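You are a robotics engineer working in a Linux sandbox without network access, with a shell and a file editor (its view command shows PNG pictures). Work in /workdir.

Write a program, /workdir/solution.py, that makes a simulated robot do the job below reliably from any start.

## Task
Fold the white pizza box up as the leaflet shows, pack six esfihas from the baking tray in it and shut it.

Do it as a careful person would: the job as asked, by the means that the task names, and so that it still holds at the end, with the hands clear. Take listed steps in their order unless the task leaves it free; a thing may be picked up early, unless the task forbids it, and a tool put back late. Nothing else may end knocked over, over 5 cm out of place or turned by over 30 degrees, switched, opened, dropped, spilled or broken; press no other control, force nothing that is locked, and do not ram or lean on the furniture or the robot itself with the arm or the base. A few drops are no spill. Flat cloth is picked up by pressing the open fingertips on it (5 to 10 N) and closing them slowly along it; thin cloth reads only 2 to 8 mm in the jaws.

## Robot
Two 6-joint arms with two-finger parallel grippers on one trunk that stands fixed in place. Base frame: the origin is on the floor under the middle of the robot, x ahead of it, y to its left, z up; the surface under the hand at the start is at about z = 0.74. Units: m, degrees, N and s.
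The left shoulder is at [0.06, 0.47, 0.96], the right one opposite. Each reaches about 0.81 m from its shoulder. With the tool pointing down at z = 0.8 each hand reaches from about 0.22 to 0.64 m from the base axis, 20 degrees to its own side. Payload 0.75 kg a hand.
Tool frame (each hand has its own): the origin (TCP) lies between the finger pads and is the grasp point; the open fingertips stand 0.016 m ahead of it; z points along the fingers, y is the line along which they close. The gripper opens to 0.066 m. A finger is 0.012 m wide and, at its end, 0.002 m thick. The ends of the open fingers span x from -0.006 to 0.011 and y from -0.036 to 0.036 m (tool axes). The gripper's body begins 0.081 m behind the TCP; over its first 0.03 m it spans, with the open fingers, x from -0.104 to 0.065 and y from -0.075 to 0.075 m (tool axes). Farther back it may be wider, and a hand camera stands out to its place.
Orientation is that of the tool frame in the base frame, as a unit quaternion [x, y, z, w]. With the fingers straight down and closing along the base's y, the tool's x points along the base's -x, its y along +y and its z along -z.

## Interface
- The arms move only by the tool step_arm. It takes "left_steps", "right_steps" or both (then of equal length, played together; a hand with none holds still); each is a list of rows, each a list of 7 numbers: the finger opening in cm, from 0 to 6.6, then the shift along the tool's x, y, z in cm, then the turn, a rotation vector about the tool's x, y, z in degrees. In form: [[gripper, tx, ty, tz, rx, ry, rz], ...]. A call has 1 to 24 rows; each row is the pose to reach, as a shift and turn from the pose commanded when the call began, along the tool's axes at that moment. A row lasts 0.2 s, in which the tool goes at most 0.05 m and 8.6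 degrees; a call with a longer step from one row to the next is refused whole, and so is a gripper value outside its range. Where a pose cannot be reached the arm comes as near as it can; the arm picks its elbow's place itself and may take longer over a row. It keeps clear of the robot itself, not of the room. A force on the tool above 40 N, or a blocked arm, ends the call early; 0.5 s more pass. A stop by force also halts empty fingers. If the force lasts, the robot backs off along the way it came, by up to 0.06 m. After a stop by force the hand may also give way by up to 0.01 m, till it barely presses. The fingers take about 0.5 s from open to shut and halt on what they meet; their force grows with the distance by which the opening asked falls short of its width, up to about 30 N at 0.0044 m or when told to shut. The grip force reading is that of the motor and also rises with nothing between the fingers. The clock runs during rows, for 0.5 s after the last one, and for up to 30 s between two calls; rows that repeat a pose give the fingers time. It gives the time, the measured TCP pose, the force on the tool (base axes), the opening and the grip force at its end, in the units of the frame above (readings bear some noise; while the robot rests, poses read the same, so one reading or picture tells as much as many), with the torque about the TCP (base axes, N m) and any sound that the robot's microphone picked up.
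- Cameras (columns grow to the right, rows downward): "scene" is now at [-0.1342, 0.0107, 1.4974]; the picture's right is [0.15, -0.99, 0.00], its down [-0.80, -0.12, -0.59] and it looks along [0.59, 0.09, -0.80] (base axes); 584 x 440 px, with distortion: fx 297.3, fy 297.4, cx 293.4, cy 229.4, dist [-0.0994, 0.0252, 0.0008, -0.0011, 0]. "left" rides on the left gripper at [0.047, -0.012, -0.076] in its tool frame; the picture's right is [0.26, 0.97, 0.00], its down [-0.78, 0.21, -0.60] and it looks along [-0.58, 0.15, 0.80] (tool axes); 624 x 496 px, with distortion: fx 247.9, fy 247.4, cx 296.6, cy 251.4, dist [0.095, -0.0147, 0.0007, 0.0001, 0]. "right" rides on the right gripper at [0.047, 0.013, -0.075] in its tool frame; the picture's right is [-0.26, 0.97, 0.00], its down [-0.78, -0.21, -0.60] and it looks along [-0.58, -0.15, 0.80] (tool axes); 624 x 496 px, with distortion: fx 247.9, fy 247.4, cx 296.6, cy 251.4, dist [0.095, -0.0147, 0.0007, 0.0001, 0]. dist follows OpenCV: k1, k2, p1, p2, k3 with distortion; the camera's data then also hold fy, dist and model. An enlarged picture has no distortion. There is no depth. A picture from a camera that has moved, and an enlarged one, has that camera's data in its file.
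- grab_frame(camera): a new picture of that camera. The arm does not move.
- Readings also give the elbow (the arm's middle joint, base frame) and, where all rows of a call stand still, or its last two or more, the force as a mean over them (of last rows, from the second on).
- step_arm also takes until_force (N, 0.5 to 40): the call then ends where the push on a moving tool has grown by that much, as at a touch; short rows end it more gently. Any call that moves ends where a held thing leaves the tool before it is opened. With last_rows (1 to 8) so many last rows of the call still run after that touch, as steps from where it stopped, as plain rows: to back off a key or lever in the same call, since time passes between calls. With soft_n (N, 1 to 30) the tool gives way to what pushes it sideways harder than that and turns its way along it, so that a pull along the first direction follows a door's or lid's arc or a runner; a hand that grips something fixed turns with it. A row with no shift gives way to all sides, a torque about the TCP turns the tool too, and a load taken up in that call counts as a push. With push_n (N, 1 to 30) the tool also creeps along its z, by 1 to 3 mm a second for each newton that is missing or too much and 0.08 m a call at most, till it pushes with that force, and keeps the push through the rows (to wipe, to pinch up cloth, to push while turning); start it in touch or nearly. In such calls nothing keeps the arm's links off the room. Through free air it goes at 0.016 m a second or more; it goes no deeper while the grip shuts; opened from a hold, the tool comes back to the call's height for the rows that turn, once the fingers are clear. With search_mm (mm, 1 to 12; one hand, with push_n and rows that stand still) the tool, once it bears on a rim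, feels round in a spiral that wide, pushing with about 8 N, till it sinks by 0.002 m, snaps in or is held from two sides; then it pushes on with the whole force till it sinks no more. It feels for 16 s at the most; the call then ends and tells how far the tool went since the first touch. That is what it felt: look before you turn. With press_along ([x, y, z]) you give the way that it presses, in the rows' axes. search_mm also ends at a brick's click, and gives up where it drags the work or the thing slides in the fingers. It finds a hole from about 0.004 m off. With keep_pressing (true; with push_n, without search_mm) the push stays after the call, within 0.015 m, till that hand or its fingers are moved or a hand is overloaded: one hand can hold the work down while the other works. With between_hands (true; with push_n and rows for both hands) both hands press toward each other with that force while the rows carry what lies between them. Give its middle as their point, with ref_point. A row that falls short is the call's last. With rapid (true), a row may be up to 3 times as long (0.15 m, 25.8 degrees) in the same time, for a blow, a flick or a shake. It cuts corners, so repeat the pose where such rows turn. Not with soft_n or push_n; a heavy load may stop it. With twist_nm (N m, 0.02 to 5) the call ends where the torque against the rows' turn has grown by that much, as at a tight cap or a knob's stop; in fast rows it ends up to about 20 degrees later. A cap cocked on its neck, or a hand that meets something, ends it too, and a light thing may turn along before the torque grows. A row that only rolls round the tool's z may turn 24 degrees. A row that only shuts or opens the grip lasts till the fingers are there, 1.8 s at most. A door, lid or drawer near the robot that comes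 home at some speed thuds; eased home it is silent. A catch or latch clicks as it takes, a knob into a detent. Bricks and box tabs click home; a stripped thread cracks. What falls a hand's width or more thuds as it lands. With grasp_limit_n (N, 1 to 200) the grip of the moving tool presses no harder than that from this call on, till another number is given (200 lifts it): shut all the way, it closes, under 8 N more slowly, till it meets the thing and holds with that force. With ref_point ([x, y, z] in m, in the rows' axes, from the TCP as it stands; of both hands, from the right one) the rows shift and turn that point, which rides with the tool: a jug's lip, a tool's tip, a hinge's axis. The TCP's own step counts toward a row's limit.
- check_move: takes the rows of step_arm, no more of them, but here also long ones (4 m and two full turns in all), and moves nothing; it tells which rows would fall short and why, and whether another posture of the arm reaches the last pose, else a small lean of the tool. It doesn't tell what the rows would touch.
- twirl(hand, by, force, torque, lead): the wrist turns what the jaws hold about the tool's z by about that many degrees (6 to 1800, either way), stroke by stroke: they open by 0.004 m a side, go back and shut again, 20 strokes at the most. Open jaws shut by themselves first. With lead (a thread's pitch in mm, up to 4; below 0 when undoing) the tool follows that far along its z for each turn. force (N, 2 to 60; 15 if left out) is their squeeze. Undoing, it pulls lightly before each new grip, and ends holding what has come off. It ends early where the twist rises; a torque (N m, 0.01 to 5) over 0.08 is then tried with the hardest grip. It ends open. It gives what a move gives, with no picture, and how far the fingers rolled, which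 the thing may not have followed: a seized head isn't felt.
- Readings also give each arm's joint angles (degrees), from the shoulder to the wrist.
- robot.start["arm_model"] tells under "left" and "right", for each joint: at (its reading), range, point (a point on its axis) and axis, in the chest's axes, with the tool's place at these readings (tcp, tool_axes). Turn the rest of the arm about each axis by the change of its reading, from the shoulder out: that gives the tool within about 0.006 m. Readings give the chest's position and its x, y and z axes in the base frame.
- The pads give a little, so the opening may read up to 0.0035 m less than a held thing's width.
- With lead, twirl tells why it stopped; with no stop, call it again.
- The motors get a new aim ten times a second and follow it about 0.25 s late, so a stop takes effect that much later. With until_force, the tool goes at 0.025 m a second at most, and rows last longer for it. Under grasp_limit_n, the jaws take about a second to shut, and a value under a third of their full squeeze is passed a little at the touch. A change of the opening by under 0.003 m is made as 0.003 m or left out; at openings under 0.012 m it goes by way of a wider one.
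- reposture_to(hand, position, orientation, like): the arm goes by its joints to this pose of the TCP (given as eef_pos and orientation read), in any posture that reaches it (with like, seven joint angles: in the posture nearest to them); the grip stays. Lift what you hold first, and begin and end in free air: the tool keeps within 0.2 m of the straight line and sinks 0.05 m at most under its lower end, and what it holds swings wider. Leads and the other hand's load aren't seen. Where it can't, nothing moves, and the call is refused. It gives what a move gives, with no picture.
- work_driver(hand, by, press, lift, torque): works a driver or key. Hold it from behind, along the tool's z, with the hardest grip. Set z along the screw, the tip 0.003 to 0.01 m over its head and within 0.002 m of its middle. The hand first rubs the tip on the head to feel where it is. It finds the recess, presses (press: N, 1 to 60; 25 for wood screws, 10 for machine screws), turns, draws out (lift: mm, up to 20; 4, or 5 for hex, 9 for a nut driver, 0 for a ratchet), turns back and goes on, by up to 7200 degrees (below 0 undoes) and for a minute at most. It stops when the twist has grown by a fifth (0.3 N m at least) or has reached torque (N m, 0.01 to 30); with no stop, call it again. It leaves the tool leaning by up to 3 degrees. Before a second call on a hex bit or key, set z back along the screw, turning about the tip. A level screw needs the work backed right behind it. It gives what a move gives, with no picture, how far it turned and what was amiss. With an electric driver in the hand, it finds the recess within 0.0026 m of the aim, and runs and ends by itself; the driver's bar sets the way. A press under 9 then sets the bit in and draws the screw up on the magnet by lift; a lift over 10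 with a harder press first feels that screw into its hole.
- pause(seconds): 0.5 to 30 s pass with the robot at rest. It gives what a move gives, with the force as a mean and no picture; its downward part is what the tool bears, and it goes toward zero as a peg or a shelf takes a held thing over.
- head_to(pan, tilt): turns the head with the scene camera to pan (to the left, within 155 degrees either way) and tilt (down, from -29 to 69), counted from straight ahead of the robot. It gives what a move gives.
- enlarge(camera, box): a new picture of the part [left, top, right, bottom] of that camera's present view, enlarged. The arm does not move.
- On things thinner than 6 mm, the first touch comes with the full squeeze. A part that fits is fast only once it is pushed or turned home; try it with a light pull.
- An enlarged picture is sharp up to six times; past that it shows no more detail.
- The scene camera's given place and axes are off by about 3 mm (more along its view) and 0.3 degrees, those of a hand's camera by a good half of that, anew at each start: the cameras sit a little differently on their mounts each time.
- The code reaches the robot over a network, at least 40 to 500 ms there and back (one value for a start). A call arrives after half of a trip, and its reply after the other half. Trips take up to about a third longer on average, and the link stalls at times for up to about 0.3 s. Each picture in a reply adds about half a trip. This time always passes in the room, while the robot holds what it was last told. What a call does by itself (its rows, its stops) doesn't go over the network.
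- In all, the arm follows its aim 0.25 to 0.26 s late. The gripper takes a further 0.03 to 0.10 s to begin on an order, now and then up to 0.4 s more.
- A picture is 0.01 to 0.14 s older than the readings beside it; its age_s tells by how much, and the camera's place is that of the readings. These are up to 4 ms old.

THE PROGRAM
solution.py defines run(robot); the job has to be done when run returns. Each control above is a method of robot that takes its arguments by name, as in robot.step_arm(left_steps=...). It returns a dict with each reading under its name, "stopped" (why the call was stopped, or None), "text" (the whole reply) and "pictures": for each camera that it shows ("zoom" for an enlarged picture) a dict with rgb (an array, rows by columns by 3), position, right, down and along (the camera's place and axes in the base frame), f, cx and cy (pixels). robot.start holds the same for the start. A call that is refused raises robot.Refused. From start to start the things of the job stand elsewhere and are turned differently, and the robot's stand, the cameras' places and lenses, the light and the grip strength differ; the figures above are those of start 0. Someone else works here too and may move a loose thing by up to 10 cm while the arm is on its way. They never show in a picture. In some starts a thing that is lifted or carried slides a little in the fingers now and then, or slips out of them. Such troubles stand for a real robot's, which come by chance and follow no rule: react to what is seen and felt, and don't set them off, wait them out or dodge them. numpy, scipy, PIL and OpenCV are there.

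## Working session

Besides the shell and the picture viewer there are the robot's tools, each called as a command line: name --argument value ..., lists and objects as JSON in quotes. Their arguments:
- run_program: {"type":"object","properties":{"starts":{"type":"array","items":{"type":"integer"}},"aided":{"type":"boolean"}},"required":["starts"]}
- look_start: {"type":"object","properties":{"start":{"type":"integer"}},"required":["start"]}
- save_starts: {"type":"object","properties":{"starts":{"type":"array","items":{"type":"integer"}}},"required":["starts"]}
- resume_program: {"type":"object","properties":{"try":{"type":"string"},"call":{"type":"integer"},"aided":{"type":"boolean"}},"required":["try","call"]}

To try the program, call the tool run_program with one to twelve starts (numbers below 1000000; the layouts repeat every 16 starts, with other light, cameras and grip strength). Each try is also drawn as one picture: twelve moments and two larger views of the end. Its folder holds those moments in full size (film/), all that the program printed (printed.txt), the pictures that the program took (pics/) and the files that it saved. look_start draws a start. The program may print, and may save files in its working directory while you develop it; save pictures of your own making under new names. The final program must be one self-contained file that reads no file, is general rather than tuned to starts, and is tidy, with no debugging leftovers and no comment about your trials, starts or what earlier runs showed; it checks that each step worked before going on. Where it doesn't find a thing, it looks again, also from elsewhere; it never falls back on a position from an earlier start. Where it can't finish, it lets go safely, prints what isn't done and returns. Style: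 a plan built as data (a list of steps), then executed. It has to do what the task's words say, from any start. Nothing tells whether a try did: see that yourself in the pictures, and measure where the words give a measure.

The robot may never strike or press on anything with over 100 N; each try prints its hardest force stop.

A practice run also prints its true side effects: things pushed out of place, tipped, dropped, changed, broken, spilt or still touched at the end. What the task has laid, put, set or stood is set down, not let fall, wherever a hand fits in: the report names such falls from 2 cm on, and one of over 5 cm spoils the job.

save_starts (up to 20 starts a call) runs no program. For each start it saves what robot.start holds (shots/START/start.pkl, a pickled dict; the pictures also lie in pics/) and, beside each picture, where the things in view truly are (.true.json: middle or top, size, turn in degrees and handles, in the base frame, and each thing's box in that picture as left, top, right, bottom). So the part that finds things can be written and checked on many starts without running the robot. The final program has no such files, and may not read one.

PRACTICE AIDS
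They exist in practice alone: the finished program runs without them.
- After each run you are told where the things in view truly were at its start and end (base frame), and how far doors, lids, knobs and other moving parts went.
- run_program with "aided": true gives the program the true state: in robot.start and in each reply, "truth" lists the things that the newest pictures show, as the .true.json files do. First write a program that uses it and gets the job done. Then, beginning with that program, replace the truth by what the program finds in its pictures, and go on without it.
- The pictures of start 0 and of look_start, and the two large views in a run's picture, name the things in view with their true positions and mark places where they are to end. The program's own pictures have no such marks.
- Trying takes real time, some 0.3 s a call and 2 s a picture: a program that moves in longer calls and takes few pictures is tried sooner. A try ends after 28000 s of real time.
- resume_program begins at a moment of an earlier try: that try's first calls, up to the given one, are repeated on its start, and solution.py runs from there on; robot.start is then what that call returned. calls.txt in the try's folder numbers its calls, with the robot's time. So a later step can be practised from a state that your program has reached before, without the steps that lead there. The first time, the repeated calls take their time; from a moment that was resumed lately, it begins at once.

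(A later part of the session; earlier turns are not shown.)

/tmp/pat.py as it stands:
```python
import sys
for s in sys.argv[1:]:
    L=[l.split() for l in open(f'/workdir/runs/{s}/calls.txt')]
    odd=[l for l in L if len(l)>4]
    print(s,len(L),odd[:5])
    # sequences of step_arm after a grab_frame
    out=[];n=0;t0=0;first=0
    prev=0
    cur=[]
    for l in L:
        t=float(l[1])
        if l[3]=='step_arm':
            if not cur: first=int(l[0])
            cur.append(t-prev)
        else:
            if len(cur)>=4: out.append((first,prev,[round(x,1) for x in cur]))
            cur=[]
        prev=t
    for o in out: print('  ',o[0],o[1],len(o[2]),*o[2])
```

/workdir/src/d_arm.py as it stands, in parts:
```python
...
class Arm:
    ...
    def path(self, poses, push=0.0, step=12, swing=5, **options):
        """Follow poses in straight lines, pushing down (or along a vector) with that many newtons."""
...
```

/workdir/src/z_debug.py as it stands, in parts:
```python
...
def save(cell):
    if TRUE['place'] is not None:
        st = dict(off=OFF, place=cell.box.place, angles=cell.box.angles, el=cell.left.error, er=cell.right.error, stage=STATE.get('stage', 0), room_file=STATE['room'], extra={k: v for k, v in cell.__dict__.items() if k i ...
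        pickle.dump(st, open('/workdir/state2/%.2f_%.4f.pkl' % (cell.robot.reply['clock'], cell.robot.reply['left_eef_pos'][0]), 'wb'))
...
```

```bash
cd /workdir; python /tmp/pat.py 127_start96 | cut -c1-200 | head -32; python /tmp/pat.py 127_start98 | cut -c1-200 | head -32
```

```text
127_start96 1038 []
   33 64.1 6 1.2 1.4 1.4 1.7 1.1 1.2
   46 93.3 11 2.4 1.0 1.4 1.4 1.1 5.6 2.3 1.6 1.4 1.8 1.1
   66 131.4 13 2.4 1.0 0.8 1.4 1.2 1.1 5.6 1.8 1.6 1.4 1.4 1.8 1.2
   89 169.2 13 2.4 1.0 1.4 1.1 1.2 5.6 2.1 1.6 1.4 1.7 1.4 1.8 1.1
   111 203.4 13 1.5 0.8 0.8 0.9 2.6 2.0 2.6 1.6 2.7 1.4 1.8 1.1 1.1
   133 239.3 17 2.2 1.0 0.7 0.8 0.8 1.4 1.0 1.5 1.4 1.4 1.4 1.4 1.1 1.0 2.5 2.0 1.1
   159 266.9 7 2.1 1.1 0.8 2.6 1.8 1.1 1.0
   178 301.8 14 0.9 1.6 1.0 0.8 0.8 1.3 1.4 1.2 5.6 2.3 1.6 1.3 1.8 1.1
   201 336.7 12 2.4 1.0 1.4 1.2 1.2 1.3 1.6 1.9 1.9 1.4 1.8 1.1
   222 367.9 15 2.0 1.0 0.7 1.4 1.2 1.2 1.3 1.6 1.9 1.4 1.5 1.2 1.0 1.8 1.1
   246 396.0 9 1.6 2.6 1.8 3.1 1.9 1.0 1.7 1.3 1.2
   264 428.9 7 2.2 1.0 0.7 2.6 1.8 1.1 1.1
   278 451.0 11 2.4 1.1 1.4 1.1 1.4 1.4 1.4 1.0 1.8 1.1 1.0
   298 484.9 13 2.3 1.0 1.4 1.0 1.4 1.3 1.4 1.4 1.9 1.7 2.4 2.0 1.0
   321 518.8 9 2.1 1.0 5.4 2.4 3.6 1.5 1.8 1.1 1.0
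   339 551.4 9 1.9 1.0 5.3 3.0 3.6 1.0 1.6 1.1 1.0
   357 579.9 7 2.2 1.5 0.8 2.6 1.9 1.1 1.0
   371 604.8 9 2.1 1.0 5.4 2.0 3.6 1.0 1.8 1.1 1.0
   389 638.5 9 2.2 1.0 5.4 2.7 3.6 1.5 1.6 1.3 1.0
   407 668.6 8 1.9 0.9 4.4 3.6 1.5 1.6 1.3 1.0
   425 697.1 7 2.2 1.5 0.7 2.6 1.8 1.1 1.0
   439 718.9 9 2.2 1.5 0.9 3.2 3.2 1.5 1.8 1.3 1.0
   457 746.3 7 2.1 1.5 0.8 2.6 1.8 1.1 1.0
   471 768.8 9 2.2 2.0 1.4 2.7 3.1 1.5 1.6 1.3 1.2
   489 798.4 9 2.2 2.0 1.6 2.8 2.5 1.5 1.6 1.1 1.2
   507 830.3 12 1.8 0.8 0.8 0.8 3.2 1.3 2.7 2.0 1.0 2.2 1.1 1.0
   528 859.4 8 3.2 2.6 2.0 4.0 1.0 2.0 1.2 0.8
   545 910.0 21 2.7 2.6 2.0 2.6 2.4 1.2 2.2 2.4 2.2 2.4 2.5 1.6 0.8 1.1 1.0 1.0 1.0 0.9 1.4 2.4 0.9
   575 937.7 10 1.9 0.8 0.8 0.8 1.0 0.9 1.1 1.8 1.1 0.8
   592 958.6 9 2.2 1.5 0.9 3.2 3.2 1.5 1.8 1.3 1.0
   610 988.9 7 2.2 1.5 0.8 2.5 1.8 1.1 1.0
127_start98 1115 []
   34 80.9 9 1.6 1.5 1.0 1.0 1.1 1.6 1.9 1.7 1.4
   50 110.2 14 2.3 1.1 1.0 1.0 1.0 1.6 1.6 1.5 1.7 2.5 1.9 1.7 2.0 1.4
   73 152.1 12 2.2 1.2 1.5 1.4 1.5 5.8 2.3 1.6 1.6 2.1 2.1 1.3
   94 195.8 14 2.7 1.2 1.0 1.0 1.7 1.5 1.3 5.8 1.8 1.7 1.6 2.1 2.0 1.4
   117 230.0 11 2.6 1.2 1.7 1.4 1.6 1.6 1.7 1.7 2.1 2.1 1.3
   137 265.0 12 2.2 1.3 1.6 1.4 1.5 1.4 1.8 2.1 1.6 1.7 2.0 1.4
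   158 301.1 10 1.9 3.2 1.8 2.8 1.8 3.0 1.7 2.1 1.5 1.2
   177 334.6 11 2.7 1.3 1.6 1.1 1.7 1.6 1.8 1.2 2.0 1.3 1.4
   198 369.6 7 2.5 1.7 0.9 2.8 2.0 1.9 1.1
   212 402.0 16 2.4 1.2 1.0 1.0 1.1 1.7 1.1 1.6 2.1 1.6 1.6 1.6 1.5 3.2 2.2 1.3
   237 433.9 7 2.5 1.7 1.0 3.0 2.0 1.7 1.2
   251 468.7 14 2.2 1.2 1.0 1.0 1.1 1.6 1.6 1.4 5.8 2.7 2.3 2.1 2.0 1.4
   274 505.2 12 2.3 1.2 1.6 1.4 1.4 1.4 2.3 2.2 1.7 2.0 2.0 1.3
   295 537.9 11 2.2 1.3 1.6 1.4 1.3 1.9 1.9 1.6 1.6 2.0 1.4
   315 570.4 13 2.3 1.3 1.5 1.4 1.4 1.4 1.8 2.1 1.6 1.7 1.8 2.0 1.2
   337 598.8 7 2.4 1.3 1.0 4.2 2.0 1.3 1.2
   351 626.8 10 1.9 2.9 1.8 2.9 1.9 2.9 1.2 2.0 2.2 1.3
   370 668.5 14 2.8 1.4 1.7 1.2 1.6 1.6 1.6 2.3 1.5 2.1 1.5 2.6 2.2 1.5
   393 708.0 9 2.4 1.2 5.6 2.6 3.9 1.8 2.0 1.9 1.2
   411 746.4 9 2.2 1.1 5.7 3.4 4.0 1.2 1.8 2.0 1.2
   429 782.0 8 2.5 1.3 4.6 3.8 1.7 1.8 2.2 1.1
   446 814.6 9 2.5 1.2 5.6 2.6 3.8 1.2 2.1 1.5 1.2
   465 854.5 9 2.3 1.3 5.7 3.0 3.8 1.7 1.8 1.5 1.2
   485 891.6 9 2.4 1.7 1.2 3.4 3.4 1.7 2.1 1.7 1.2
   503 923.9 7 2.4 1.7 1.0 2.8 2.0 1.4 1.2
   517 950.3 10 2.5 1.0 2.2 1.6 3.0 2.8 1.2 1.8 1.3 1.4
   537 985.5 9 2.2 3.4 1.8 2.8 2.2 1.2 2.4 1.5 1.2
   555 1019.2 8 3.6 2.8 2.2 4.3 1.7 2.3 1.5 0.9
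   572 1079.7 21 3.1 2.9 2.2 3.0 2.6 1.4 2.4 2.6 2.4 2.6 2.3 1.8 1.6 1.8 1.2 1.3 1.3 2.0 1.8 2.6 1.1
   602 1109.9 8 2.3 1.0 1.2 1.1 1.2 2.1 1.7 1.1
   617 1134.9 9 2.4 1.7 1.2 3.4 3.4 1.7 2.0 1.9 1.2
```

```bash
cd /workdir; sed -n 274,330p runs/127_start100/calls.txt | tr '\n' ';'; echo; awk '$4=="grab_frame"||$4=="enlarge"{n++; if($1>270&&$1<332) print n,$0}' runs/127_start100/calls.txt; ls runs/127_start100/pics | grep png | sed -n 60,110p | tr '\n' ' '
```

```text
274 552.0 s grab_frame;275 554.8 s reposture_to;276 555.3 s grab_frame;277 556.0 s enlarge;278 560.5 s reposture_to;279 562.2 s step_arm;280 562.8 s enlarge;281 563.5 s grab_frame;282 565.6 s step_arm;283 566.9 s step_arm;284 568.0 s step_arm;285 569.2 s step_arm;286 572.0 s step_arm;287 573.4 s step_arm;288 575.8 s step_arm;289 577.3 s step_arm;290 578.9 s step_arm;291 580.8 s reposture_to;292 581.2 s grab_frame;293 585.4 s reposture_to;294 585.9 s grab_frame;295 586.6 s enlarge;296 591.9 s reposture_to;297 593.6 s step_arm;298 594.0 s enlarge;299 594.7 s grab_frame;300 596.7 s step_arm;301 597.9 s step_arm;302 599.1 s step_arm;303 601.9 s step_arm;304 603.0 s step_arm;305 605.2 s step_arm;306 606.8 s step_arm;307 608.6 s step_arm;308 610.4 s reposture_to;309 610.9 s grab_frame;310 615.0 s reposture_to;311 615.5 s grab_frame;312 616.2 s enlarge;313 621.4 s reposture_to;314 623.0 s step_arm;315 623.5 s enlarge;316 624.2 s grab_frame;317 626.2 s step_arm;318 627.4 s step_arm;319 630.3 s step_arm;320 632.9 s step_arm;321 635.8 s step_arm;322 637.9 s step_arm;323 641.1 s step_arm;324 642.5 s step_arm;325 644.7 s step_arm;326 646.4 s step_arm;327 647.9 s step_arm;328 650.1 s reposture_to;329 650.7 s grab_frame;330 654.9 s reposture_to;
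64 274 552.0 s grab_frame
65 276 555.3 s grab_frame
66 277 556.0 s enlarge
67 280 562.8 s enlarge
68 281 563.5 s grab_frame
69 292 581.2 s grab_frame
70 294 585.9 s grab_frame
71 295 586.6 s enlarge
72 298 594.0 s enlarge
73 299 594.7 s grab_frame
74 309 610.9 s grab_frame
75 311 615.5 s grab_frame
76 312 616.2 s enlarge
77 315 623.5 s enlarge
78 316 624.2 s grab_frame
79 329 650.7 s grab_frame
80 331 655.5 s grab_frame
124_left.png 126_left.png 127_zoom.png 131_zoom.png 132_left.png 150_left.png 152_left.png 153_zoom.png 157_zoom.png 158_left.png 180_left.png 182_left.png 183_zoom.png 187_zoom.png 188_left.png 204_left.png 207_left.png 208_zoom.png 211_zoom.png 212_left.png 230_left.png 232_left.png 233_zoom.png 236_zoom.png 237_left.png 247_left.png 248_zoom.png 251_zoom.png 252_left.png 267_left.png 269_left.png 270_zoom.png 273_zoom.png 274_left.png 290_left.png 293_left.png 294_zoom.png 297_zoom.png 298_left.png 316_left.png 318_left.png 319_zoom.png 322_zoom.png 323_left.png 335_left.png 337_left.png 338_zoom.png 341_zoom.png 342_left.png 353_left.png 355_left.png 
```

```bash
cd /workdir; ls runs/127_start100/pics | grep png | sort -n | sed -n 64,84p | tr '\n' ' '; python - <<'E'
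import glob,os
from PIL import Image
fs=sorted([f for f in glob.glob('/workdir/runs/127_start100/pics/*.png')],key=lambda f:(int(os.path.basename(f).split('_')[0]),f))
fs=[f for f in fs if not os.path.basename(f).startswith('000')]
sel=[fs[i-1] for i in (65,67,68,69,72,73,74,77,78)]
print(sel)
W=Image.new('RGB',(624*3,496*3))
for k,f in enumerate(sel):
    im=Image.open(f); im.thumbnail((624,496)); W.paste(im,(624*(k%3),496*(k//3)))
W.save('/tmp/m.png')
E
```

```text
294_zoom.png 297_zoom.png 298_left.png 316_left.png 318_left.png 319_zoom.png 322_zoom.png 323_left.png 335_left.png 337_left.png 338_zoom.png 341_zoom.png 342_left.png 353_left.png 355_left.png 356_zoom.png 359_zoom.png 360_left.png 374_left.png 376_left.png 377_zoom.png ['/workdir/runs/127_start100/pics/318_left.png', '/workdir/runs/127_start100/pics/322_zoom.png', '/workdir/runs/127_start100/pics/323_left.png', '/workdir/runs/127_start100/pics/335_left.png', '/workdir/runs/127_start100/pics/341_zoom.png', '/workdir/runs/127_start100/pics/342_left.png', '/workdir/runs/127_start100/pics/353_left.png', '/workdir/runs/127_start100/pics/359_zoom.png', '/workdir/runs/127_start100/pics/360_left.png']
```

View /tmp/m.png

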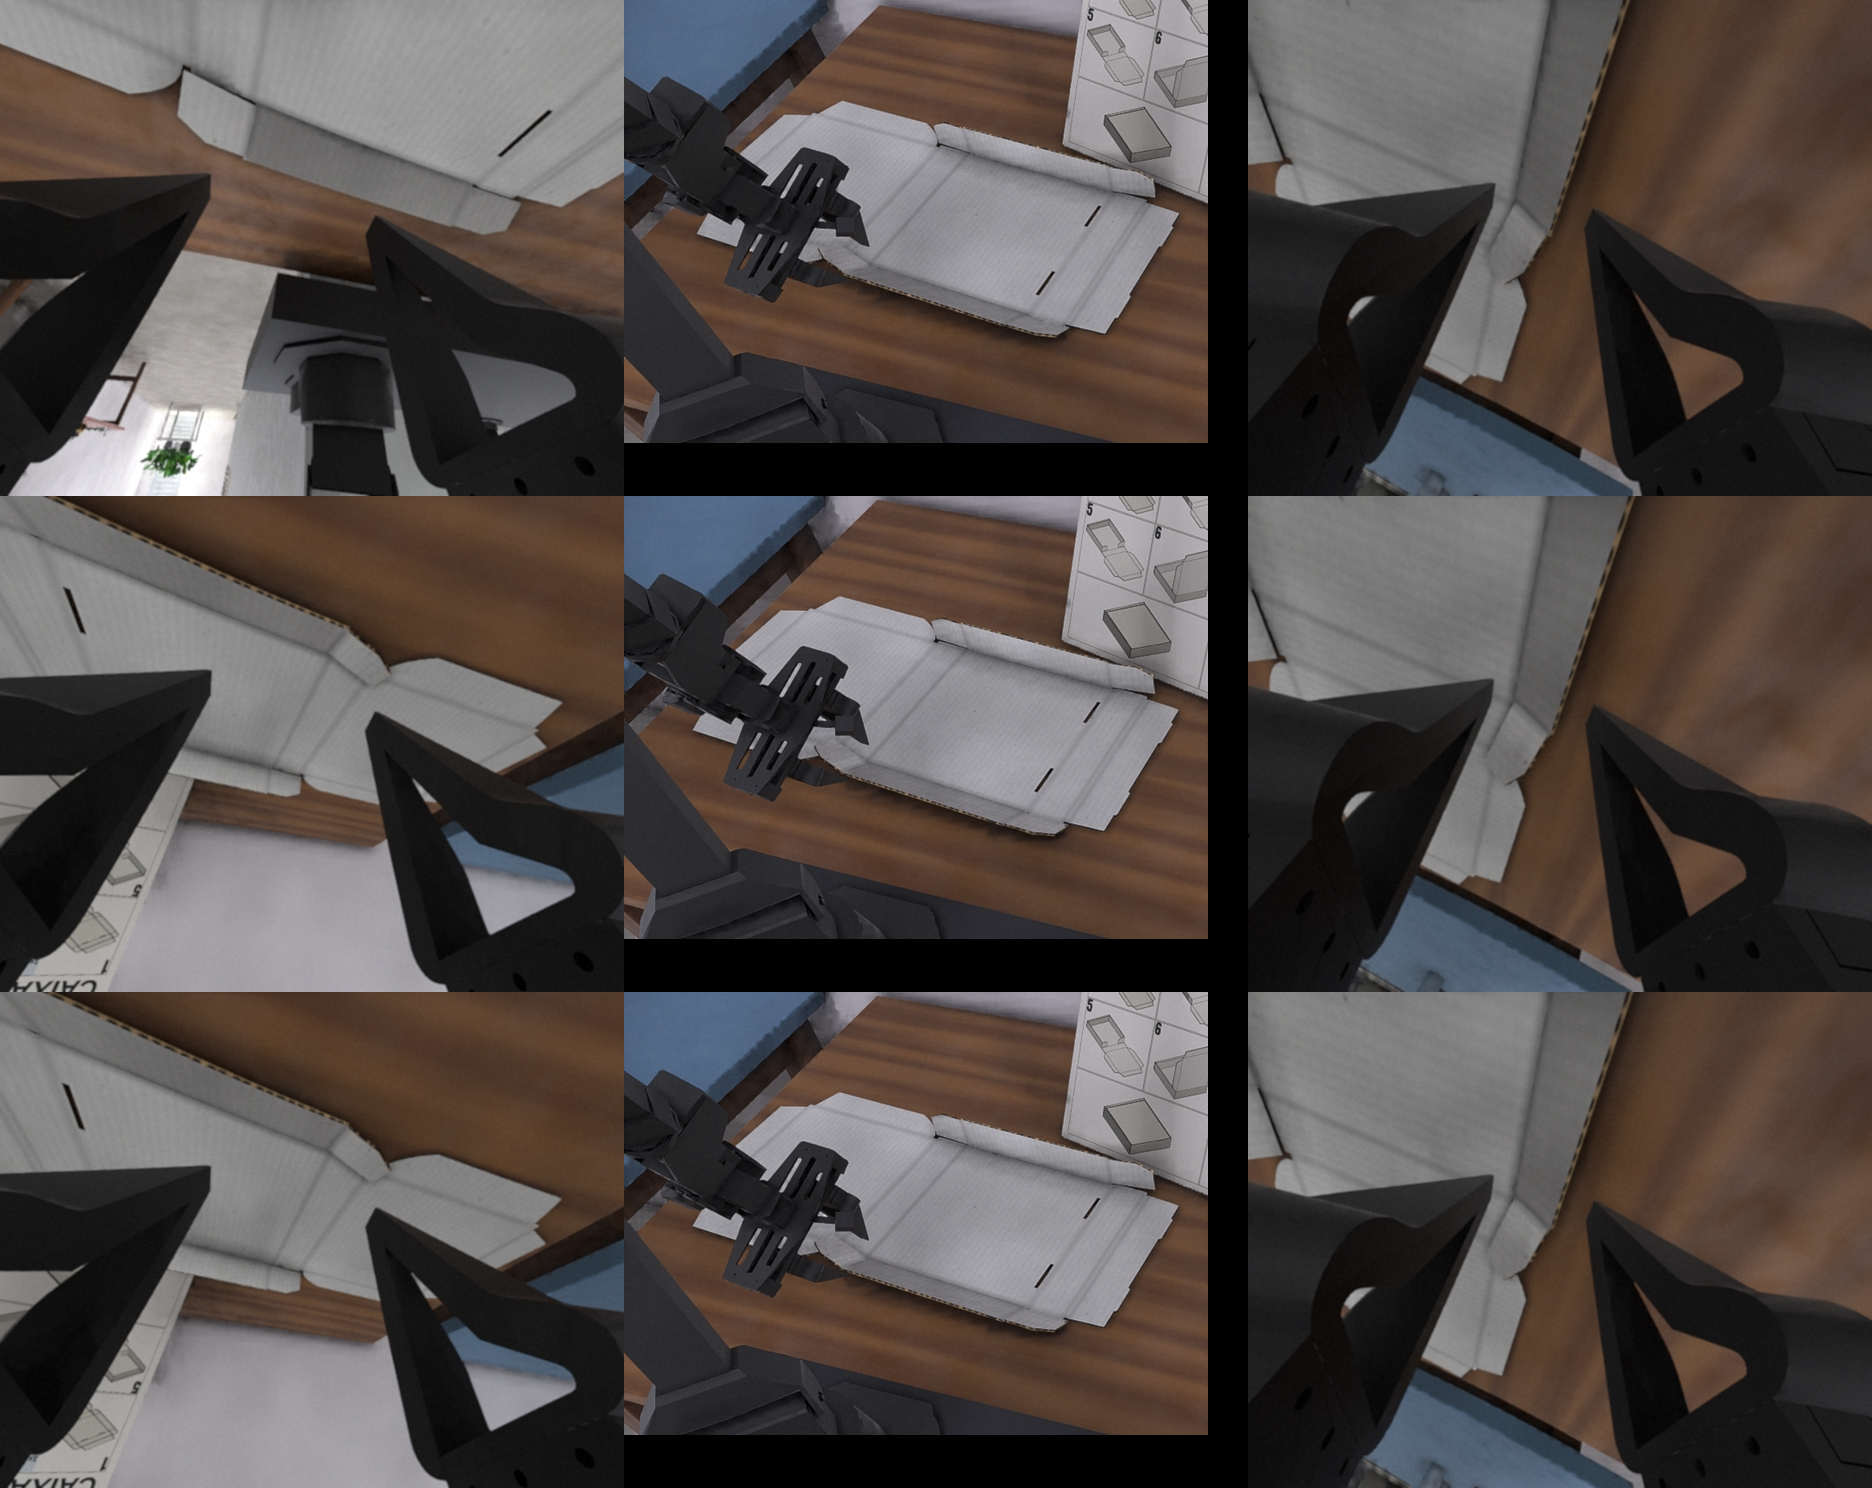

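```bash
cd /workdir; grep -l -i "slipped" runs/*/log.txt runs/*/printed.txt 2>/dev/null; echo; grep -H "trying again\|^RETRY\|stopped in row" runs/12[3-7]_*/printed.txt runs/12[3-6]_*/log.txt 2>/dev/null | sed 's/the force on the tool passed its limit at/F/; s/(the readings.*//' | cut -c1-170 | head -90
```

```text
runs/108_start1/log.txt
runs/109_start1/log.txt
runs/115_start1/log.txt
runs/116_start13/log.txt
runs/116_start14/log.txt
runs/116_start5/log.txt
runs/127_start97/printed.txt

runs/127_start100/printed.txt:trying again: stopped in row 8 (left hand): F 55 N 
runs/127_start100/printed.txt:trying again: stopped in row 8 (left hand): F 62 N 
runs/127_start101/printed.txt:trying again: stopped in row 1 (left hand): F 41 N 
runs/127_start101/printed.txt:trying again: something is in the way
runs/127_start103/printed.txt:trying again: the box has moved
runs/127_start104/printed.txt:trying again: stopped in row 4 (left hand): F 40 N 
runs/127_start106/printed.txt:trying again: stopped in row 4 (left hand): F 40 N 
runs/127_start96/printed.txt:trying again: stopped in row 5 (left hand): F 40 N 
runs/127_start96/printed.txt:trying again: stopped in row 4 (left hand): F 40 N 
runs/127_start97/printed.txt:trying again: the box has moved
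runs/127_start97/printed.txt:trying again: the box has moved
runs/127_start97/printed.txt:trying again: the box has moved
runs/127_start97/printed.txt:trying again: the box has moved
runs/127_start97/printed.txt:trying again: the esfiha has moved
runs/127_start97/printed.txt:trying again: the esfiha has slipped out
runs/127_start97/printed.txt:trying again: no esfiha is seen within reach
runs/127_start97/printed.txt:trying again: no esfiha is seen within reach
runs/127_start97/printed.txt:trying again: no esfiha is seen within reach
runs/127_start97/printed.txt:trying again: no esfiha is seen within reach
runs/127_start97/printed.txt:trying again: no esfiha is seen within reach
runs/127_start97/printed.txt:trying again: no esfiha is seen within reach
runs/127_start97/printed.txt:trying again: no esfiha is seen within reach
runs/127_start98/printed.txt:trying again: stopped in row 4 (left hand): F 40 N 
runs/127_start99/printed.txt:trying again: the esfiha has moved
runs/123_start14/log.txt:   196 draw_over l @ 71 -47 18 e 7 -0 7 F 1 -0 4 g 22.0 2N ffe=-2 fs=134 fbe=-1 box 384 341 4  ['stopped in row 4 (left hand): the held thing lef
runs/123_start14/log.txt:   274 draw_over l @ 70 -47 18 e 6 1 9 F 3 -1 2 g 16.5 2N ffe=-14 fbe=-13 box 425 340 2  ['stopped in row 4 (left hand): the held thing left the 
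runs/123_start14/log.txt:   344 draw_over l @ -76 1 15 e 0 -3 5 F -1 -0 5 g 18.3 3N nfe=-6 ns=137 nbe=-7 box 446 347 6  ['stopped in row 4 (left hand): the held thing lef
runs/123_start14/log.txt:   559 clamp_strip l @ 2 -95 33 e -2 -1 1 F 2 -1 2 g 29.6 6N iw=27 wt=93 box 422 382 -18  ['stopped in row 5 (left hand): the held thing left the
runs/123_start16/log.txt:   222 draw_over l @ 79 -1 16 e 6 3 6 F 2 -1 2 g 19.1 2N fs=133 fbe=0 ffe=-1 box 431 164 -5  ['stopped in row 4 (left hand): the held thing left 
runs/123_start16/log.txt:   315 pry l @ -112 -0 19 e 7 -2 -0 F 4 -3 2 g 38.2 3N ns=65 box 431 166 -5  ['stopped in row 1 (left hand): F 40 N 
runs/123_start16/log.txt:again: stopped in row 1 (left hand): F 40 N 
runs/123_start16/log.txt:   1082 lower_lid l @ 0 15 79 e 4 5 3 F -0 1 1 g 49.9 2N  box 354 32 -10  ['stopped in row 2 (right hand): the held thing left the tool; the comm
runs/123_start17/log.txt:   131 pry l @ 105 -73 21 e 0 2 -2 F 0 -0 1 g 41.3 0N fs=70 box 320 317 -7  ['stopped in row 4 (left hand): the held thing left the tool; the com
runs/123_start17/log.txt:   174 draw_over l @ 68 -49 18 e 4 0 7 F 0 -0 2 g 21.2 2N ffe=-9 fbe=-8 box 324 320 -10  ['stopped in row 4 (left hand): the held thing left the 
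runs/123_start17/log.txt:   318 draw_over l @ -69 -1 18 e -2 -2 7 F -1 -0 5 g 17.8 2N ns=142 nbe=-15 nfe=-16 box 404 331 21  ['stopped in row 4 (left hand): the held thin
runs/123_start17/log.txt:   601 clamp_strip l @ 4 -95 35 e -3 -0 2 F -0 1 2 g 30.6 4N iw=22 box 362 445 1  ['stopped in row 7 (left hand): the held thing left the tool; t
runs/123_start18/log.txt:   143 bite_side l @ 97 38 5 e -4 0 -1 F -2 2 2 g 2.4 25N fs=134 fbe=0 box 290 131 -9  ['stopped in row 12 (left hand): F 52 N 
runs/123_start18/log.txt:again: stopped in row 12 (left hand): F 52 N 
runs/123_start18/log.txt:   179 draw_over l @ 71 2 17 e 8 0 7 F 0 1 4 g 17.8 3N ffe=-10 fs=139 fbe=-12 box 322 139 -6  ['stopped in row 4 (left hand): the held thing left
runs/123_start18/log.txt:   181 draw_over l @ 96 5 10 e 4 2 3 F 1 -1 -0 g 16.4 0N ffe=-1 fs=104 fbe=-3 box 293 145 -8  ['stopped in row 3 (left hand): the held thing left
runs/123_start18/log.txt:   217 draw_over l @ 71 2 16 e 7 0 7 F 1 -1 2 g 19.2 1N  box 320 138 -5  ['stopped in row 4 (left hand): the held thing left the tool; the comman
runs/123_start18/log.txt:   297 pry l @ -113 32 19 e 8 -1 -2 F -1 1 1 g 37.8 0N ns=64 box 432 137 -1  ['stopped in row 2 (left hand): the held thing left the tool; the co
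runs/123_start18/log.txt:   338 draw_over l @ -71 44 17 e -4 -2 8 F -6 3 4 g 21.7 2N ns=137 nbe=-8 box 436 135 0  ['stopped in row 3 (left hand): the held thing left the 
runs/123_start19/log.txt:   92 settle l @ 130 -123 24 e 28 12 12 F -4 5 0 g 65.7 0N  box 275 165 0  ['stopped in row 1 (left hand): the arm was blocked (hand on something
runs/123_start19/log.txt:again: stopped in row 1 (left hand): the arm was blocked (hand on something outside); the commanded pose is now the measured one
runs/123_start19/log.txt:   211 draw_over l @ 64 34 18 e 2 0 -1 F -0 -1 0 g 42.0 0N fs=117 fbe=2 box 313 563 -28  ['stopped in row 4 (left hand): F 40 N 
runs/123_start19/log.txt:again: stopped in row 4 (left hand): F 40 N 
runs/123_start19/log.txt:   232 draw_over l @ 61 34 16 e 4 -1 3 F 2 0 3 g 26.1 2N ffe=-2 fs=135 fbe=-2 box 295 573 -29  ['stopped in row 4 (left hand): the held thing lef
runs/123_start19/log.txt:   358 draw_over l @ -81 3 15 e -2 0 6 F -3 -1 5 g 22.8 3N nfe=-14 ns=141 nbe=-16 box 443 583 -1  ['stopped in row 3 (left hand): the held thing 
runs/123_start20/log.txt:   133 bite_side l @ 98 70 6 e -3 -1 -0 F -1 0 1 g 2.3 30N fs=134 fbe=-0 box 303 545 -31  ['stopped in row 12 (left hand): F 40 N 
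runs/123_start20/log.txt:again: stopped in row 12 (left hand): F 40 N 
runs/123_start20/log.txt:   329 draw_over l @ -68 -0 16 e -3 2 2 F -1 0 4 g 26.1 2N ns=136 nbe=-7 nfe=-6 box 432 578 -20  ['stopped in row 4 (left hand): the held thing l
runs/123_start23/log.txt:   185 draw_over l @ 68 -44 16 e 4 1 5 F -1 2 2 g 29.3 2N ffe=-3 fs=135 fbe=-3 box 359 340 13  ['stopped in row 1 (left hand): the held thing lef
runs/123_start23/log.txt:   305 draw_over l @ -68 1 15 e 1 -1 2 F -0 -1 4 g 25.2 3N nfe=-9 ns=138 nbe=-8 box 437 348 2  ['stopped in row 4 (left hand): the held thing lef
runs/123_start24/log.txt:   121 pry l @ 114 1 20 e 5 2 -1 F -2 0 3 g 39.1 0N fs=65 box 424 212 29  ['stopped in row 4 (left hand): the held thing left the tool; the comma
runs/123_start24/log.txt:   249 pry l @ -108 35 20 e 8 -1 -1 F 7 -3 2 g 40.1 0N ns=69 box 460 223 1  ['stopped in row 2 (left hand): the held thing left the tool; the com
runs/123_start24/log.txt:   290 draw_over l @ -66 46 16 e 0 -0 2 F 3 -1 3 g 27.2 3N nfe=-10 ns=138 nbe=-9 box 462 221 0  ['stopped in row 4 (left hand): the held thing le
runs/123_start26/log.txt:   142 draw_over l @ 72 -1 17 e 5 1 3 F 1 -0 2 g 28.1 1N fs=131 box 423 239 14  ['stopped in row 4 (left hand): the held thing left the tool; the
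runs/123_start26/log.txt:   144 draw_over l @ 74 -2 17 e 9 1 8 F 2 0 2 g 21.9 2N fs=134 fbe=0 box 423 239 14  ['stopped in row 3 (left hand): the held thing left the tool
runs/123_start26/log.txt:   254 draw_over l @ -71 1 18 e -3 -4 7 F -6 1 4 g 21.9 2N nfe=-2 ns=134 nbe=-2 box 429 250 17  ['stopped in row 4 (left hand): the held thing le
runs/123_start26/log.txt:   513 clamp_strip l @ 5 -95 35 e -3 1 2 F 1 -1 2 g 32.1 0N wt=98 iw=17 box 341 421 0  ['stopped in row 5 (left hand): the held thing left the to
runs/123_start27/log.txt:   264 pry l @ -113 -72 20 e 7 -1 -0 F 2 -2 4 g 42.0 0N ns=57 box 437 387 3  ['stopped in row 2 (left hand): the held thing left the tool; the co
runs/123_start27/log.txt:   303 draw_over l @ -70 2 17 e -4 -0 8 F -7 0 5 g 21.2 2N ns=138 box 442 389 5  ['stopped in row 3 (left hand): the held thing left the tool; th
runs/123_start27/log.txt:   969 pivot r @ -5 -103 28 e 1 -1 -5 F -1 -2 0 g 27.6 1N  box 338 162 -4  ['stopped in row 1 (right hand): the held thing left the tool; the com
runs/123_start29/log.txt:   168 draw_over l @ 71 -2 18 e 7 -1 7 F 0 2 3 g 21.8 3N ffe=-2 fs=135 box 405 163 17  ['stopped in row 4 (left hand): the held thing left the to
runs/123_start29/log.txt:   227 draw_over l @ 69 0 15 e 4 1 2 F 1 -0 2 g 26.2 2N fs=134 box 423 178 -0  ['stopped in row 4 (left hand): the held thing left the tool; the 
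runs/123_start29/log.txt:   311 draw_over l @ -65 44 15 e 2 -1 2 F 4 -2 2 g 27.5 3N nfe=-16 ns=142 nbe=-17 box 438 178 2  ['stopped in row 4 (left hand): the held thing l
runs/123_start29/log.txt:   312 draw_over l @ -65 44 16 e 1 -1 2 F 5 -2 2 g 27.5 3N nfe=-14 nbe=-16 box 438 178 2  ['stopped in row 1 (left hand): the held thing left the
runs/123_start6/log.txt:   317 draw_over l @ -72 45 17 e -5 -2 3 F -1 -1 2 g 27.4 2N ns=130 box 435 180 29  ['stopped in row 4 (left hand): the held thing left the tool; 
runs/123_start6/log.txt:   997 pivot r @ -4 -104 29 e 1 -0 -3 F -1 -1 3 g 23.8 18N  box 339 50 -5  ['stopped in row 1 (right hand): the held thing left the tool; the comm
```

```bash
cd /workdir; for f in runs/123_*/log.txt runs/116_*/log.txt; do awk -v f=$f '/^STEP/{on=($2=="bite_side")} on&&/hover/{print f, $0} on&&/slide_in|bite_side l/{print}' $f; done | cut -c1-150 | head -120
```

```text
runs/123_start14/log.txt  hover fs 102 -70 +1 +1 169 pic 43 t 323 place 381 338 4 d 1.7 -1.5 -0.0  
   170 slide_in l @ 130 -71 36 e -0 0 -1 F 2 0 1 g 38.4 0N  box 380 339 4  
   171 slide_in l @ 119 -72 6 e 1 0 2 F 4 0 6 g 20.9 0N fs=36 box 380 339 4  
   172 bite_side l @ 106 -73 12 e 0 0 -4 F 11 -3 -3 g 2.9 12N fs=65 box 381 339 5  
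   173 bite_side l @ 93 -73 8 e -0 -0 2 F -2 2 19 g 2.0 33N ffe=-2 fs=137 fbe=-2 box 382 337 6  
runs/123_start14/log.txt  hover ns -102 -70 -1 +1 313 pic 77 t 586 place 440 341 3 d -0.8 -0.2 -0.0  
   314 slide_in l @ -129 -69 40 e -1 2 -0 F -4 2 3 g 35.4 0N  box 441 341 3  
   318 slide_in l @ -114 -70 5 e 1 0 -0 F -3 3 2 g 17.5 0N  box 441 341 3  
   319 bite_side l @ -107 -69 10 e -2 2 -4 F -1 0 -4 g 3.6 5N ns=63 box 438 344 4  
   320 bite_side l @ -97 -71 6 e 5 -2 -0 F -4 1 12 g 2.5 33N nfe=-1 ns=133 nbe=0 box 447 340 3  
runs/123_start16/log.txt  hover fs 102 70 +1 +1 135 pic 34 t 238 place 390 87 16 d 2.1 -0.2 0.2  
   136 slide_in l @ 132 71 37 e 2 1 0 F 2 0 2 g 38.6 0N  box 388 88 16  
   139 slide_in l @ 119 69 6 e 1 -1 2 F 8 -3 8 g 20.3 0N fs=34 box 388 88 16  
   140 bite_side l @ 106 69 13 e 1 1 -2 F 11 -5 -1 g 2.3 21N fs=67 box 391 90 16  
   141 bite_side l @ 95 68 8 e 0 0 2 F -1 1 17 g 2.3 21N fs=136 fbe=-1 ffe=-2 box 392 89 17  
runs/123_start16/log.txt  hover fs 102 70 +1 +1 155 pic 39 t 275 place 390 91 16 d 0.1 2.4 0.5  BAD fs 51/71 fbe 20/10
   156 slide_in l @ 126 73 44 e 0 0 2 F 2 -2 3 g 32.0 0N  box 390 89 16  
   158 slide_in l @ 108 75 5 e -2 1 -1 F -2 2 4 g 13.7 0N fs=69 box 392 89 16  
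   159 bite_side l @ 103 74 5 e 0 3 -6 F 11 -5 -0 g 2.0 33N  box 393 90 17  
   160 bite_side l @ 97 75 5 e 2 3 -1 F 0 0 14 g 2.0 32N fs=136 fbe=-2 box 394 88 18  
runs/123_start16/log.txt  hover fs 102 60 +1 +1 328 pic 78 t 555 place 434 163 -5 d 0.3 -2.5 -0.0  
runs/123_start16/log.txt  hover ns -102 35 -1 +1 342 pic 82 t 574 place 467 183 24 d -0.1 1.4 -0.2  
   343 slide_in l @ -128 38 38 e -0 1 1 F 0 -1 2 g 39.0 0N  box 467 182 25  
   347 slide_in l @ -117 36 5 e -1 -1 1 F -5 5 6 g 21.1 0N ns=32 box 467 182 25  
   348 bite_side l @ -107 35 13 e -2 -1 -2 F -1 -1 -3 g 3.1 16N ns=64 box 465 182 25  
   349 bite_side l @ -92 33 9 e 2 -3 3 F -6 2 17 g 2.0 33N ns=137 nfe=-2 nbe=-1 box 465 182 25  
runs/123_start17/log.txt  hover fs 102 -70 +1 +1 144 pic 34 t 219 place 316 315 -8 d -0.3 -2.8 -0.4  
   145 slide_in l @ 127 -73 35 e -2 0 -1 F 1 -1 2 g 39.5 0N  box 316 318 -8  
   149 slide_in l @ 118 -73 7 e 2 1 3 F 6 -2 10 g 20.6 0N fs=32 box 316 318 -8  
   150 bite_side l @ 105 -73 14 e -0 1 -2 F 8 -3 -0 g 2.4 23N fs=66 box 317 318 -8  
   151 bite_side l @ 91 -74 10 e -1 -1 4 F -3 2 21 g 2.2 23N fs=137 ffe=-2 fbe=-2 nfe=1 box 318 316 -7  
runs/123_start17/log.txt  hover fs 102 -60 +1 +1 272 pic 63 t 399 place 431 329 -4 d -0.2 -4.4 0.3  
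runs/123_start17/log.txt  hover ns -102 -35 -1 +1 286 pic 67 t 414 place 407 324 20 d -1.6 -1.6 -0.5  
   287 slide_in l @ -132 -32 37 e -2 3 -2 F 0 -0 2 g 36.2 0N  box 408 326 20  
   290 slide_in l @ -117 -37 6 e -0 -2 1 F -4 4 5 g 18.2 1N ns=38 box 408 326 20  
   291 bite_side l @ -109 -37 12 e -1 3 -2 F -1 -0 -5 g 3.8 4N ns=62 box 406 330 20  
   292 bite_side l @ -101 -40 8 e 0 -1 2 F -10 2 22 g 8.6 23N ns=123 nfe=1 box 409 330 20  
runs/123_start18/log.txt  hover fs 102 35 +1 +1 139 pic 34 t 261 place 296 132 -8 d 1.5 0.6 0.8  
   140 slide_in l @ 129 38 40 e 0 1 0 F 3 -2 2 g 35.7 0N  box 294 131 -9  
   141 slide_in l @ 115 38 6 e -0 0 1 F -0 0 3 g 17.8 1N fs=42 box 294 131 -9  
   142 bite_side l @ 106 37 8 e -1 1 -6 F 10 -7 -4 g 4.2 2N fs=63 box 294 132 -9  
   143 bite_side l @ 97 38 5 e -4 0 -1 F -2 2 2 g 2.4 25N fs=134 fbe=0 box 290 131 -9  ['stopped in row 12 (left hand): the force on the tool passed i
runs/123_start18/log.txt  hover ns -102 0 -1 +1 309 pic 76 t 571 place 438 135 0 d 0.7 -2.4 0.4  
   310 slide_in l @ -128 -2 35 e 0 1 -1 F -4 6 2 g 38.8 0N  box 437 137 0  
   313 slide_in l @ -117 -3 6 e -1 0 2 F -6 7 11 g 21.3 1N  box 437 137 0  
   314 bite_side l @ -106 -2 12 e -2 2 -4 F -1 1 -2 g 2.1 25N ns=67 box 435 138 0  
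   315 bite_side l @ -93 -3 8 e 2 -1 2 F -10 7 16 g 2.1 25N nfe=-2 ns=137 nbe=-1 box 437 136 0  
runs/123_start19/log.txt  hover fs 102 70 -1 +1 185 pic 53 t 340 place 298 563 -30 d -13.8 -3.2 -2.2  
   186 slide_in l @ 120 56 38 e 0 -0 -0 F 2 -0 3 g 37.2 0N  box 312 566 -28  
   187 slide_in l @ 109 55 4 e 1 -2 -0 F 2 -1 6 g 20.1 0N  box 312 566 -28  
   188 bite_side l @ 97 56 11 e -1 -2 -4 F 7 -0 -4 g 3.3 9N fs=63 box 311 567 -29  
   189 bite_side l @ 89 57 5 e -3 -0 -1 F -2 -0 17 g 2.1 33N ffe=-3 fs=136 fbe=-2 box 309 569 -29  
runs/123_start19/log.txt  hover ns -102 70 +1 +1 328 pic 87 t 556 place 434 588 -2 d -15.6 -0.4 -1.9  
   329 slide_in l @ -143 73 38 e -1 -0 0 F -3 -3 3 g 38.7 0N  box 450 588 0  
   333 slide_in l @ -129 75 5 e 0 1 1 F -7 -4 8 g 20.1 1N ns=34 box 450 588 0  
   334 bite_side l @ -119 74 12 e -3 -1 -3 F -2 1 -3 g 4.8 3N ns=61 box 446 586 0  
   335 bite_side l @ -108 73 4 e 4 2 -2 F -4 -0 14 g 2.1 33N ns=134 nbe=0 box 452 587 -1  
runs/123_start20/log.txt  hover fs 102 70 -1 +1 129 pic 33 t 240 place 308 543 -30 d -0.1 -0.9 -0.2  
   130 slide_in l @ 129 68 37 e -0 -0 0 F 2 -0 3 g 38.9 0N  box 308 543 -30  
   131 slide_in l @ 118 68 6 e 0 -0 2 F 1 -1 7 g 20.8 0N  box 308 543 -30  
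   132 bite_side l @ 106 69 12 e -2 -0 -4 F 8 -1 -4 g 3.6 8N fs=62 box 307 545 -31  
   133 bite_side l @ 98 70 6 e -3 -1 -0 F -1 0 1 g 2.3 30N fs=134 fbe=-0 box 303 545 -31  ['stopped in row 12 (left hand): the force on the tool passe
runs/123_start20/log.txt  hover fs 102 60 +1 +1 287 pic 71 t 524 place 426 577 0 d 1.9 -2.6 0.3  
runs/123_start20/log.txt  hover ns -102 35 +1 +1 301 pic 75 t 544 place 437 578 -20 d -0.8 -2.7 0.5  
   302 slide_in l @ -128 30 39 e -0 -1 -0 F -4 -3 3 g 35.6 0N  box 438 580 -20  
   303 slide_in l @ -114 31 5 e 1 -1 0 F -4 -2 3 g 18.2 0N ns=41 box 438 580 -20  
   304 bite_side l @ -104 33 11 e -1 -2 -3 F -2 -1 -5 g 3.0 11N ns=65 box 435 579 -19  
   305 bite_side l @ -97 33 6 e 0 0 -0 F -8 -2 18 g 2.3 30N ns=134 nbe=0 nfe=-1 box 438 578 -20  
runs/123_start23/log.txt  hover fs 102 -70 +1 +1 155 pic 38 t 255 place 354 336 14 d 1.4 -2.2 0.7  
   156 slide_in l @ 132 -73 35 e 0 -2 0 F 1 -1 2 g 40.3 0N  box 353 339 14  
   160 slide_in l @ 122 -70 6 e 2 0 3 F 10 -1 9 g 22.6 0N fs=32 box 353 338 14  
   161 bite_side l @ 111 -71 16 e 1 1 -1 F 10 -2 -1 g 3.1 15N fs=63 box 352 339 14  
   162 bite_side l @ 90 -72 11 e -0 -3 5 F -7 2 25 g 1.9 33N nfe=1 ffe=-3 fs=138 fbe=-2 box 359 335 16  
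runs/123_start23/log.txt  hover ns -102 -70 -1 +1 278 pic 67 t 449 place 439 344 2 d -0.0 -1.1 0.1  
   279 slide_in l @ -129 -71 38 e -1 0 -0 F -4 3 3 g 37.3 0N  box 439 345 2  
   280 slide_in l @ -115 -71 5 e 1 0 1 F -2 2 3 g 19.6 0N ns=38 box 439 345 2  
   281 bite_side l @ -106 -71 12 e -2 3 -3 F -1 0 -4 g 3.8 5N ns=63 box 437 348 2 1 
   282 bite_side l @ -96 -73 5 e 1 1 -1 F -10 4 17 g 2.0 33N nfe=-2 ns=136 nbe=-3 box 440 348 2  
runs/123_start24/log.txt  hover fs 102 35 +1 +1 134 pic 33 t 211 place 423 211 29 d 1.7 0.8 -0.1  
   135 slide_in l @ 130 33 38 e -0 -2 1 F 1 -0 2 g 38.8 0N  box 421 210 29  
   139 slide_in l @ 119 34 6 e 1 -1 2 F 1 1 6 g 20.3 0N fs=34 box 421 210 29  
   140 bite_side l @ 108 34 12 e 1 0 -3 F 11 -2 -1 g 3.4 8N fs=63 box 422 211 29  
   141 bite_side l @ 95 32 8 e -2 -1 2 F -3 1 19 g 2.3 23N ffe=-2 fbe=-1 fs=137 box 422 211 30  
runs/123_start24/log.txt  hover ns -102 35 -1 +1 261 pic 62 t 398 place 466 221 1 d -0.5 0.2 -0.6  
   262 slide_in l @ -128 37 37 e 0 1 -0 F -4 3 2 g 38.4 0N  box 466 221 1  
   266 slide_in l @ -116 36 6 e -1 -0 2 F -9 4 14 g 20.7 1N ns=37 box 465 221 1  
   267 bite_side l @ -106 36 12 e -4 1 -3 F -1 1 -4 g 3.4 8N ns=63 box 461 222 1  
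   268 bite_side l @ -93 35 7 e 2 0 1 F -8 6 17 g 2.3 23N nfe=-2 ns=137 nbe=-1 box 464 221 0  
runs/123_start26/log.txt  hover fs 102 70 +1 +1 113 pic 29 t 208 place 422 236 14 d 0.3 -1.2 -0.0  
   114 slide_in l @ 127 67 38 e -1 -2 -0 F 2 0 3 g 37.8 0N  box 421 237 14  
   118 slide_in l @ 117 70 6 e 1 1 2 F 7 -1 7 g 19.2 0N fs=38 box 421 237 14  
   119 bite_side l @ 107 70 11 e 2 1 -4 F 10 -2 -1 g 2.7 13N fs=66 box 422 237 14  
   120 bite_side l @ 95 69 8 e -0 0 2 F -3 -0 20 g 1.9 33N ffe=-2 fs=137 fbe=-1 box 425 235 16  
runs/123_start26/log.txt  hover ns -102 -35 -1 +1 224 pic 54 t 401 place 430 249 15 d -1.1 0.1 -0.6  
   225 slide_in l @ -129 -34 38 e 1 -1 0 F -2 5 2 g 38.1 0N  box 431 249 15  
   228 slide_in l @ -117 -34 6 e 1 -1 2 F -3 3 5 g 20.0 0N ns=36 box 431 249 15  
   229 bite_side l @ -107 -34 12 e -1 2 -3 F -0 -1 -4 g 4.1 5N ns=62 box 428 251 15  
   230 bite_side l @ -98 -36 6 e 1 -2 0 F -6 1 16 g 3.0 33N nfe=0 ns=131 box 432 250 15  
runs/123_start27/log.txt  hover fs 102 -35 +1 +1 155 pic 39 t 295 place 344 284 6 d 0.4 -0.4 -0.4  
   156 slide_in l @ 129 -36 39 e 1 1 1 F 1 0 2 g 37.0 0N  box 344 284 7  
   160 slide_in l @ 116 -36 5 e 1 0 1 F 4 0 6 g 19.7 0N fs=35 box 344 284 7  
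   161 bite_side l @ 106 -35 11 e 0 1 -3 F 10 -3 -2 g 3.0 13N fs=64 box 345 284 7  
   162 bite_side l @ 94 -35 8 e -0 1 2 F -2 2 19 g 2.0 33N ffe=-2 fs=137 fbe=-2 box 346 282 8  
runs/123_start27/log.txt  hover ns -102 -70 -1 +1 276 pic 68 t 511 place 444 386 4 d -1.8 -0.7 -0.0  
   277 slide_in l @ -129 -71 39 e 0 0 1 F -3 2 3 g 36.5 0N  box 446 387 4  
   278 slide_in l @ -117 -71 5 e 0 -0 1 F -6 4 6 g 18.9 0N ns=39 box 446 387 4  
   279 bite_side l @ -107 -71 12 e -3 1 -3 F -1 -1 -4 g 1.9 33N ns=69 box 442 388 4  
   280 bite_side l @ -95 -73 8 e 2 -0 2 F -8 3 20 g 1.9 33N nfe=-2 ns=137 nbe=-2 box 447 387 3  
runs/123_start29/log.txt  hover fs 102 70 +1 +1 137 pic 34 t 217 place 402 160 17 d 0.4 0.9 0.0  
   138 slide_in l @ 128 70 37 e -1 -1 0 F 2 -0 2 g 38.4 0N  box 401 159 17  
   142 slide_in l @ 118 70 6 e 1 -1 2 F 5 -1 7 g 20.7 0N fs=34 box 401 159 17  
   143 bite_side l @ 108 70 12 e -0 0 -3 F 12 -3 -2 g 4.4 4N fs=62 box 400 160 17  
   144 bite_side l @ 93 68 8 e -2 -2 2 F -3 2 19 g 2.4 22N ffe=-2 fbe=-2 fs=137 box 405 159 18  
runs/123_start29/log.txt  hover ns -102 35 -1 +1 285 pic 68 t 446 place 440 177 2 d -0.4 -1.2 -0.1  
   286 slide_in l @ -128 35 40 e 0 1 1 F -2 5 3 g 37.1 0N  box 440 178 2  
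   287 slide_in l @ -116 35 6 e -0 0 1 F -4 5 5 g 18.4 0N ns=40 box 440 178 2  
   288 bite_side l @ -107 33 10 e -3 2 -4 F -2 1 -5 g 3.1 10N ns=64 box 437 179 1  
   289 bite_side l @ -96 33 7 e 1 -0 1 F -9 6 17 g 2.0 21N nfe=-2 ns=137 nbe=-2 box 440 177 1  
runs/123_start6/log.txt  hover fs 102 70 +1 +1 156 pic 38 t 273 place 386 134 14 d 1.8 -0.8 0.0  
   157 slide_in l @ 130 69 37 e -0 0 -0 F 2 -0 2 g 38.0 0N  box 384 135 14  
```

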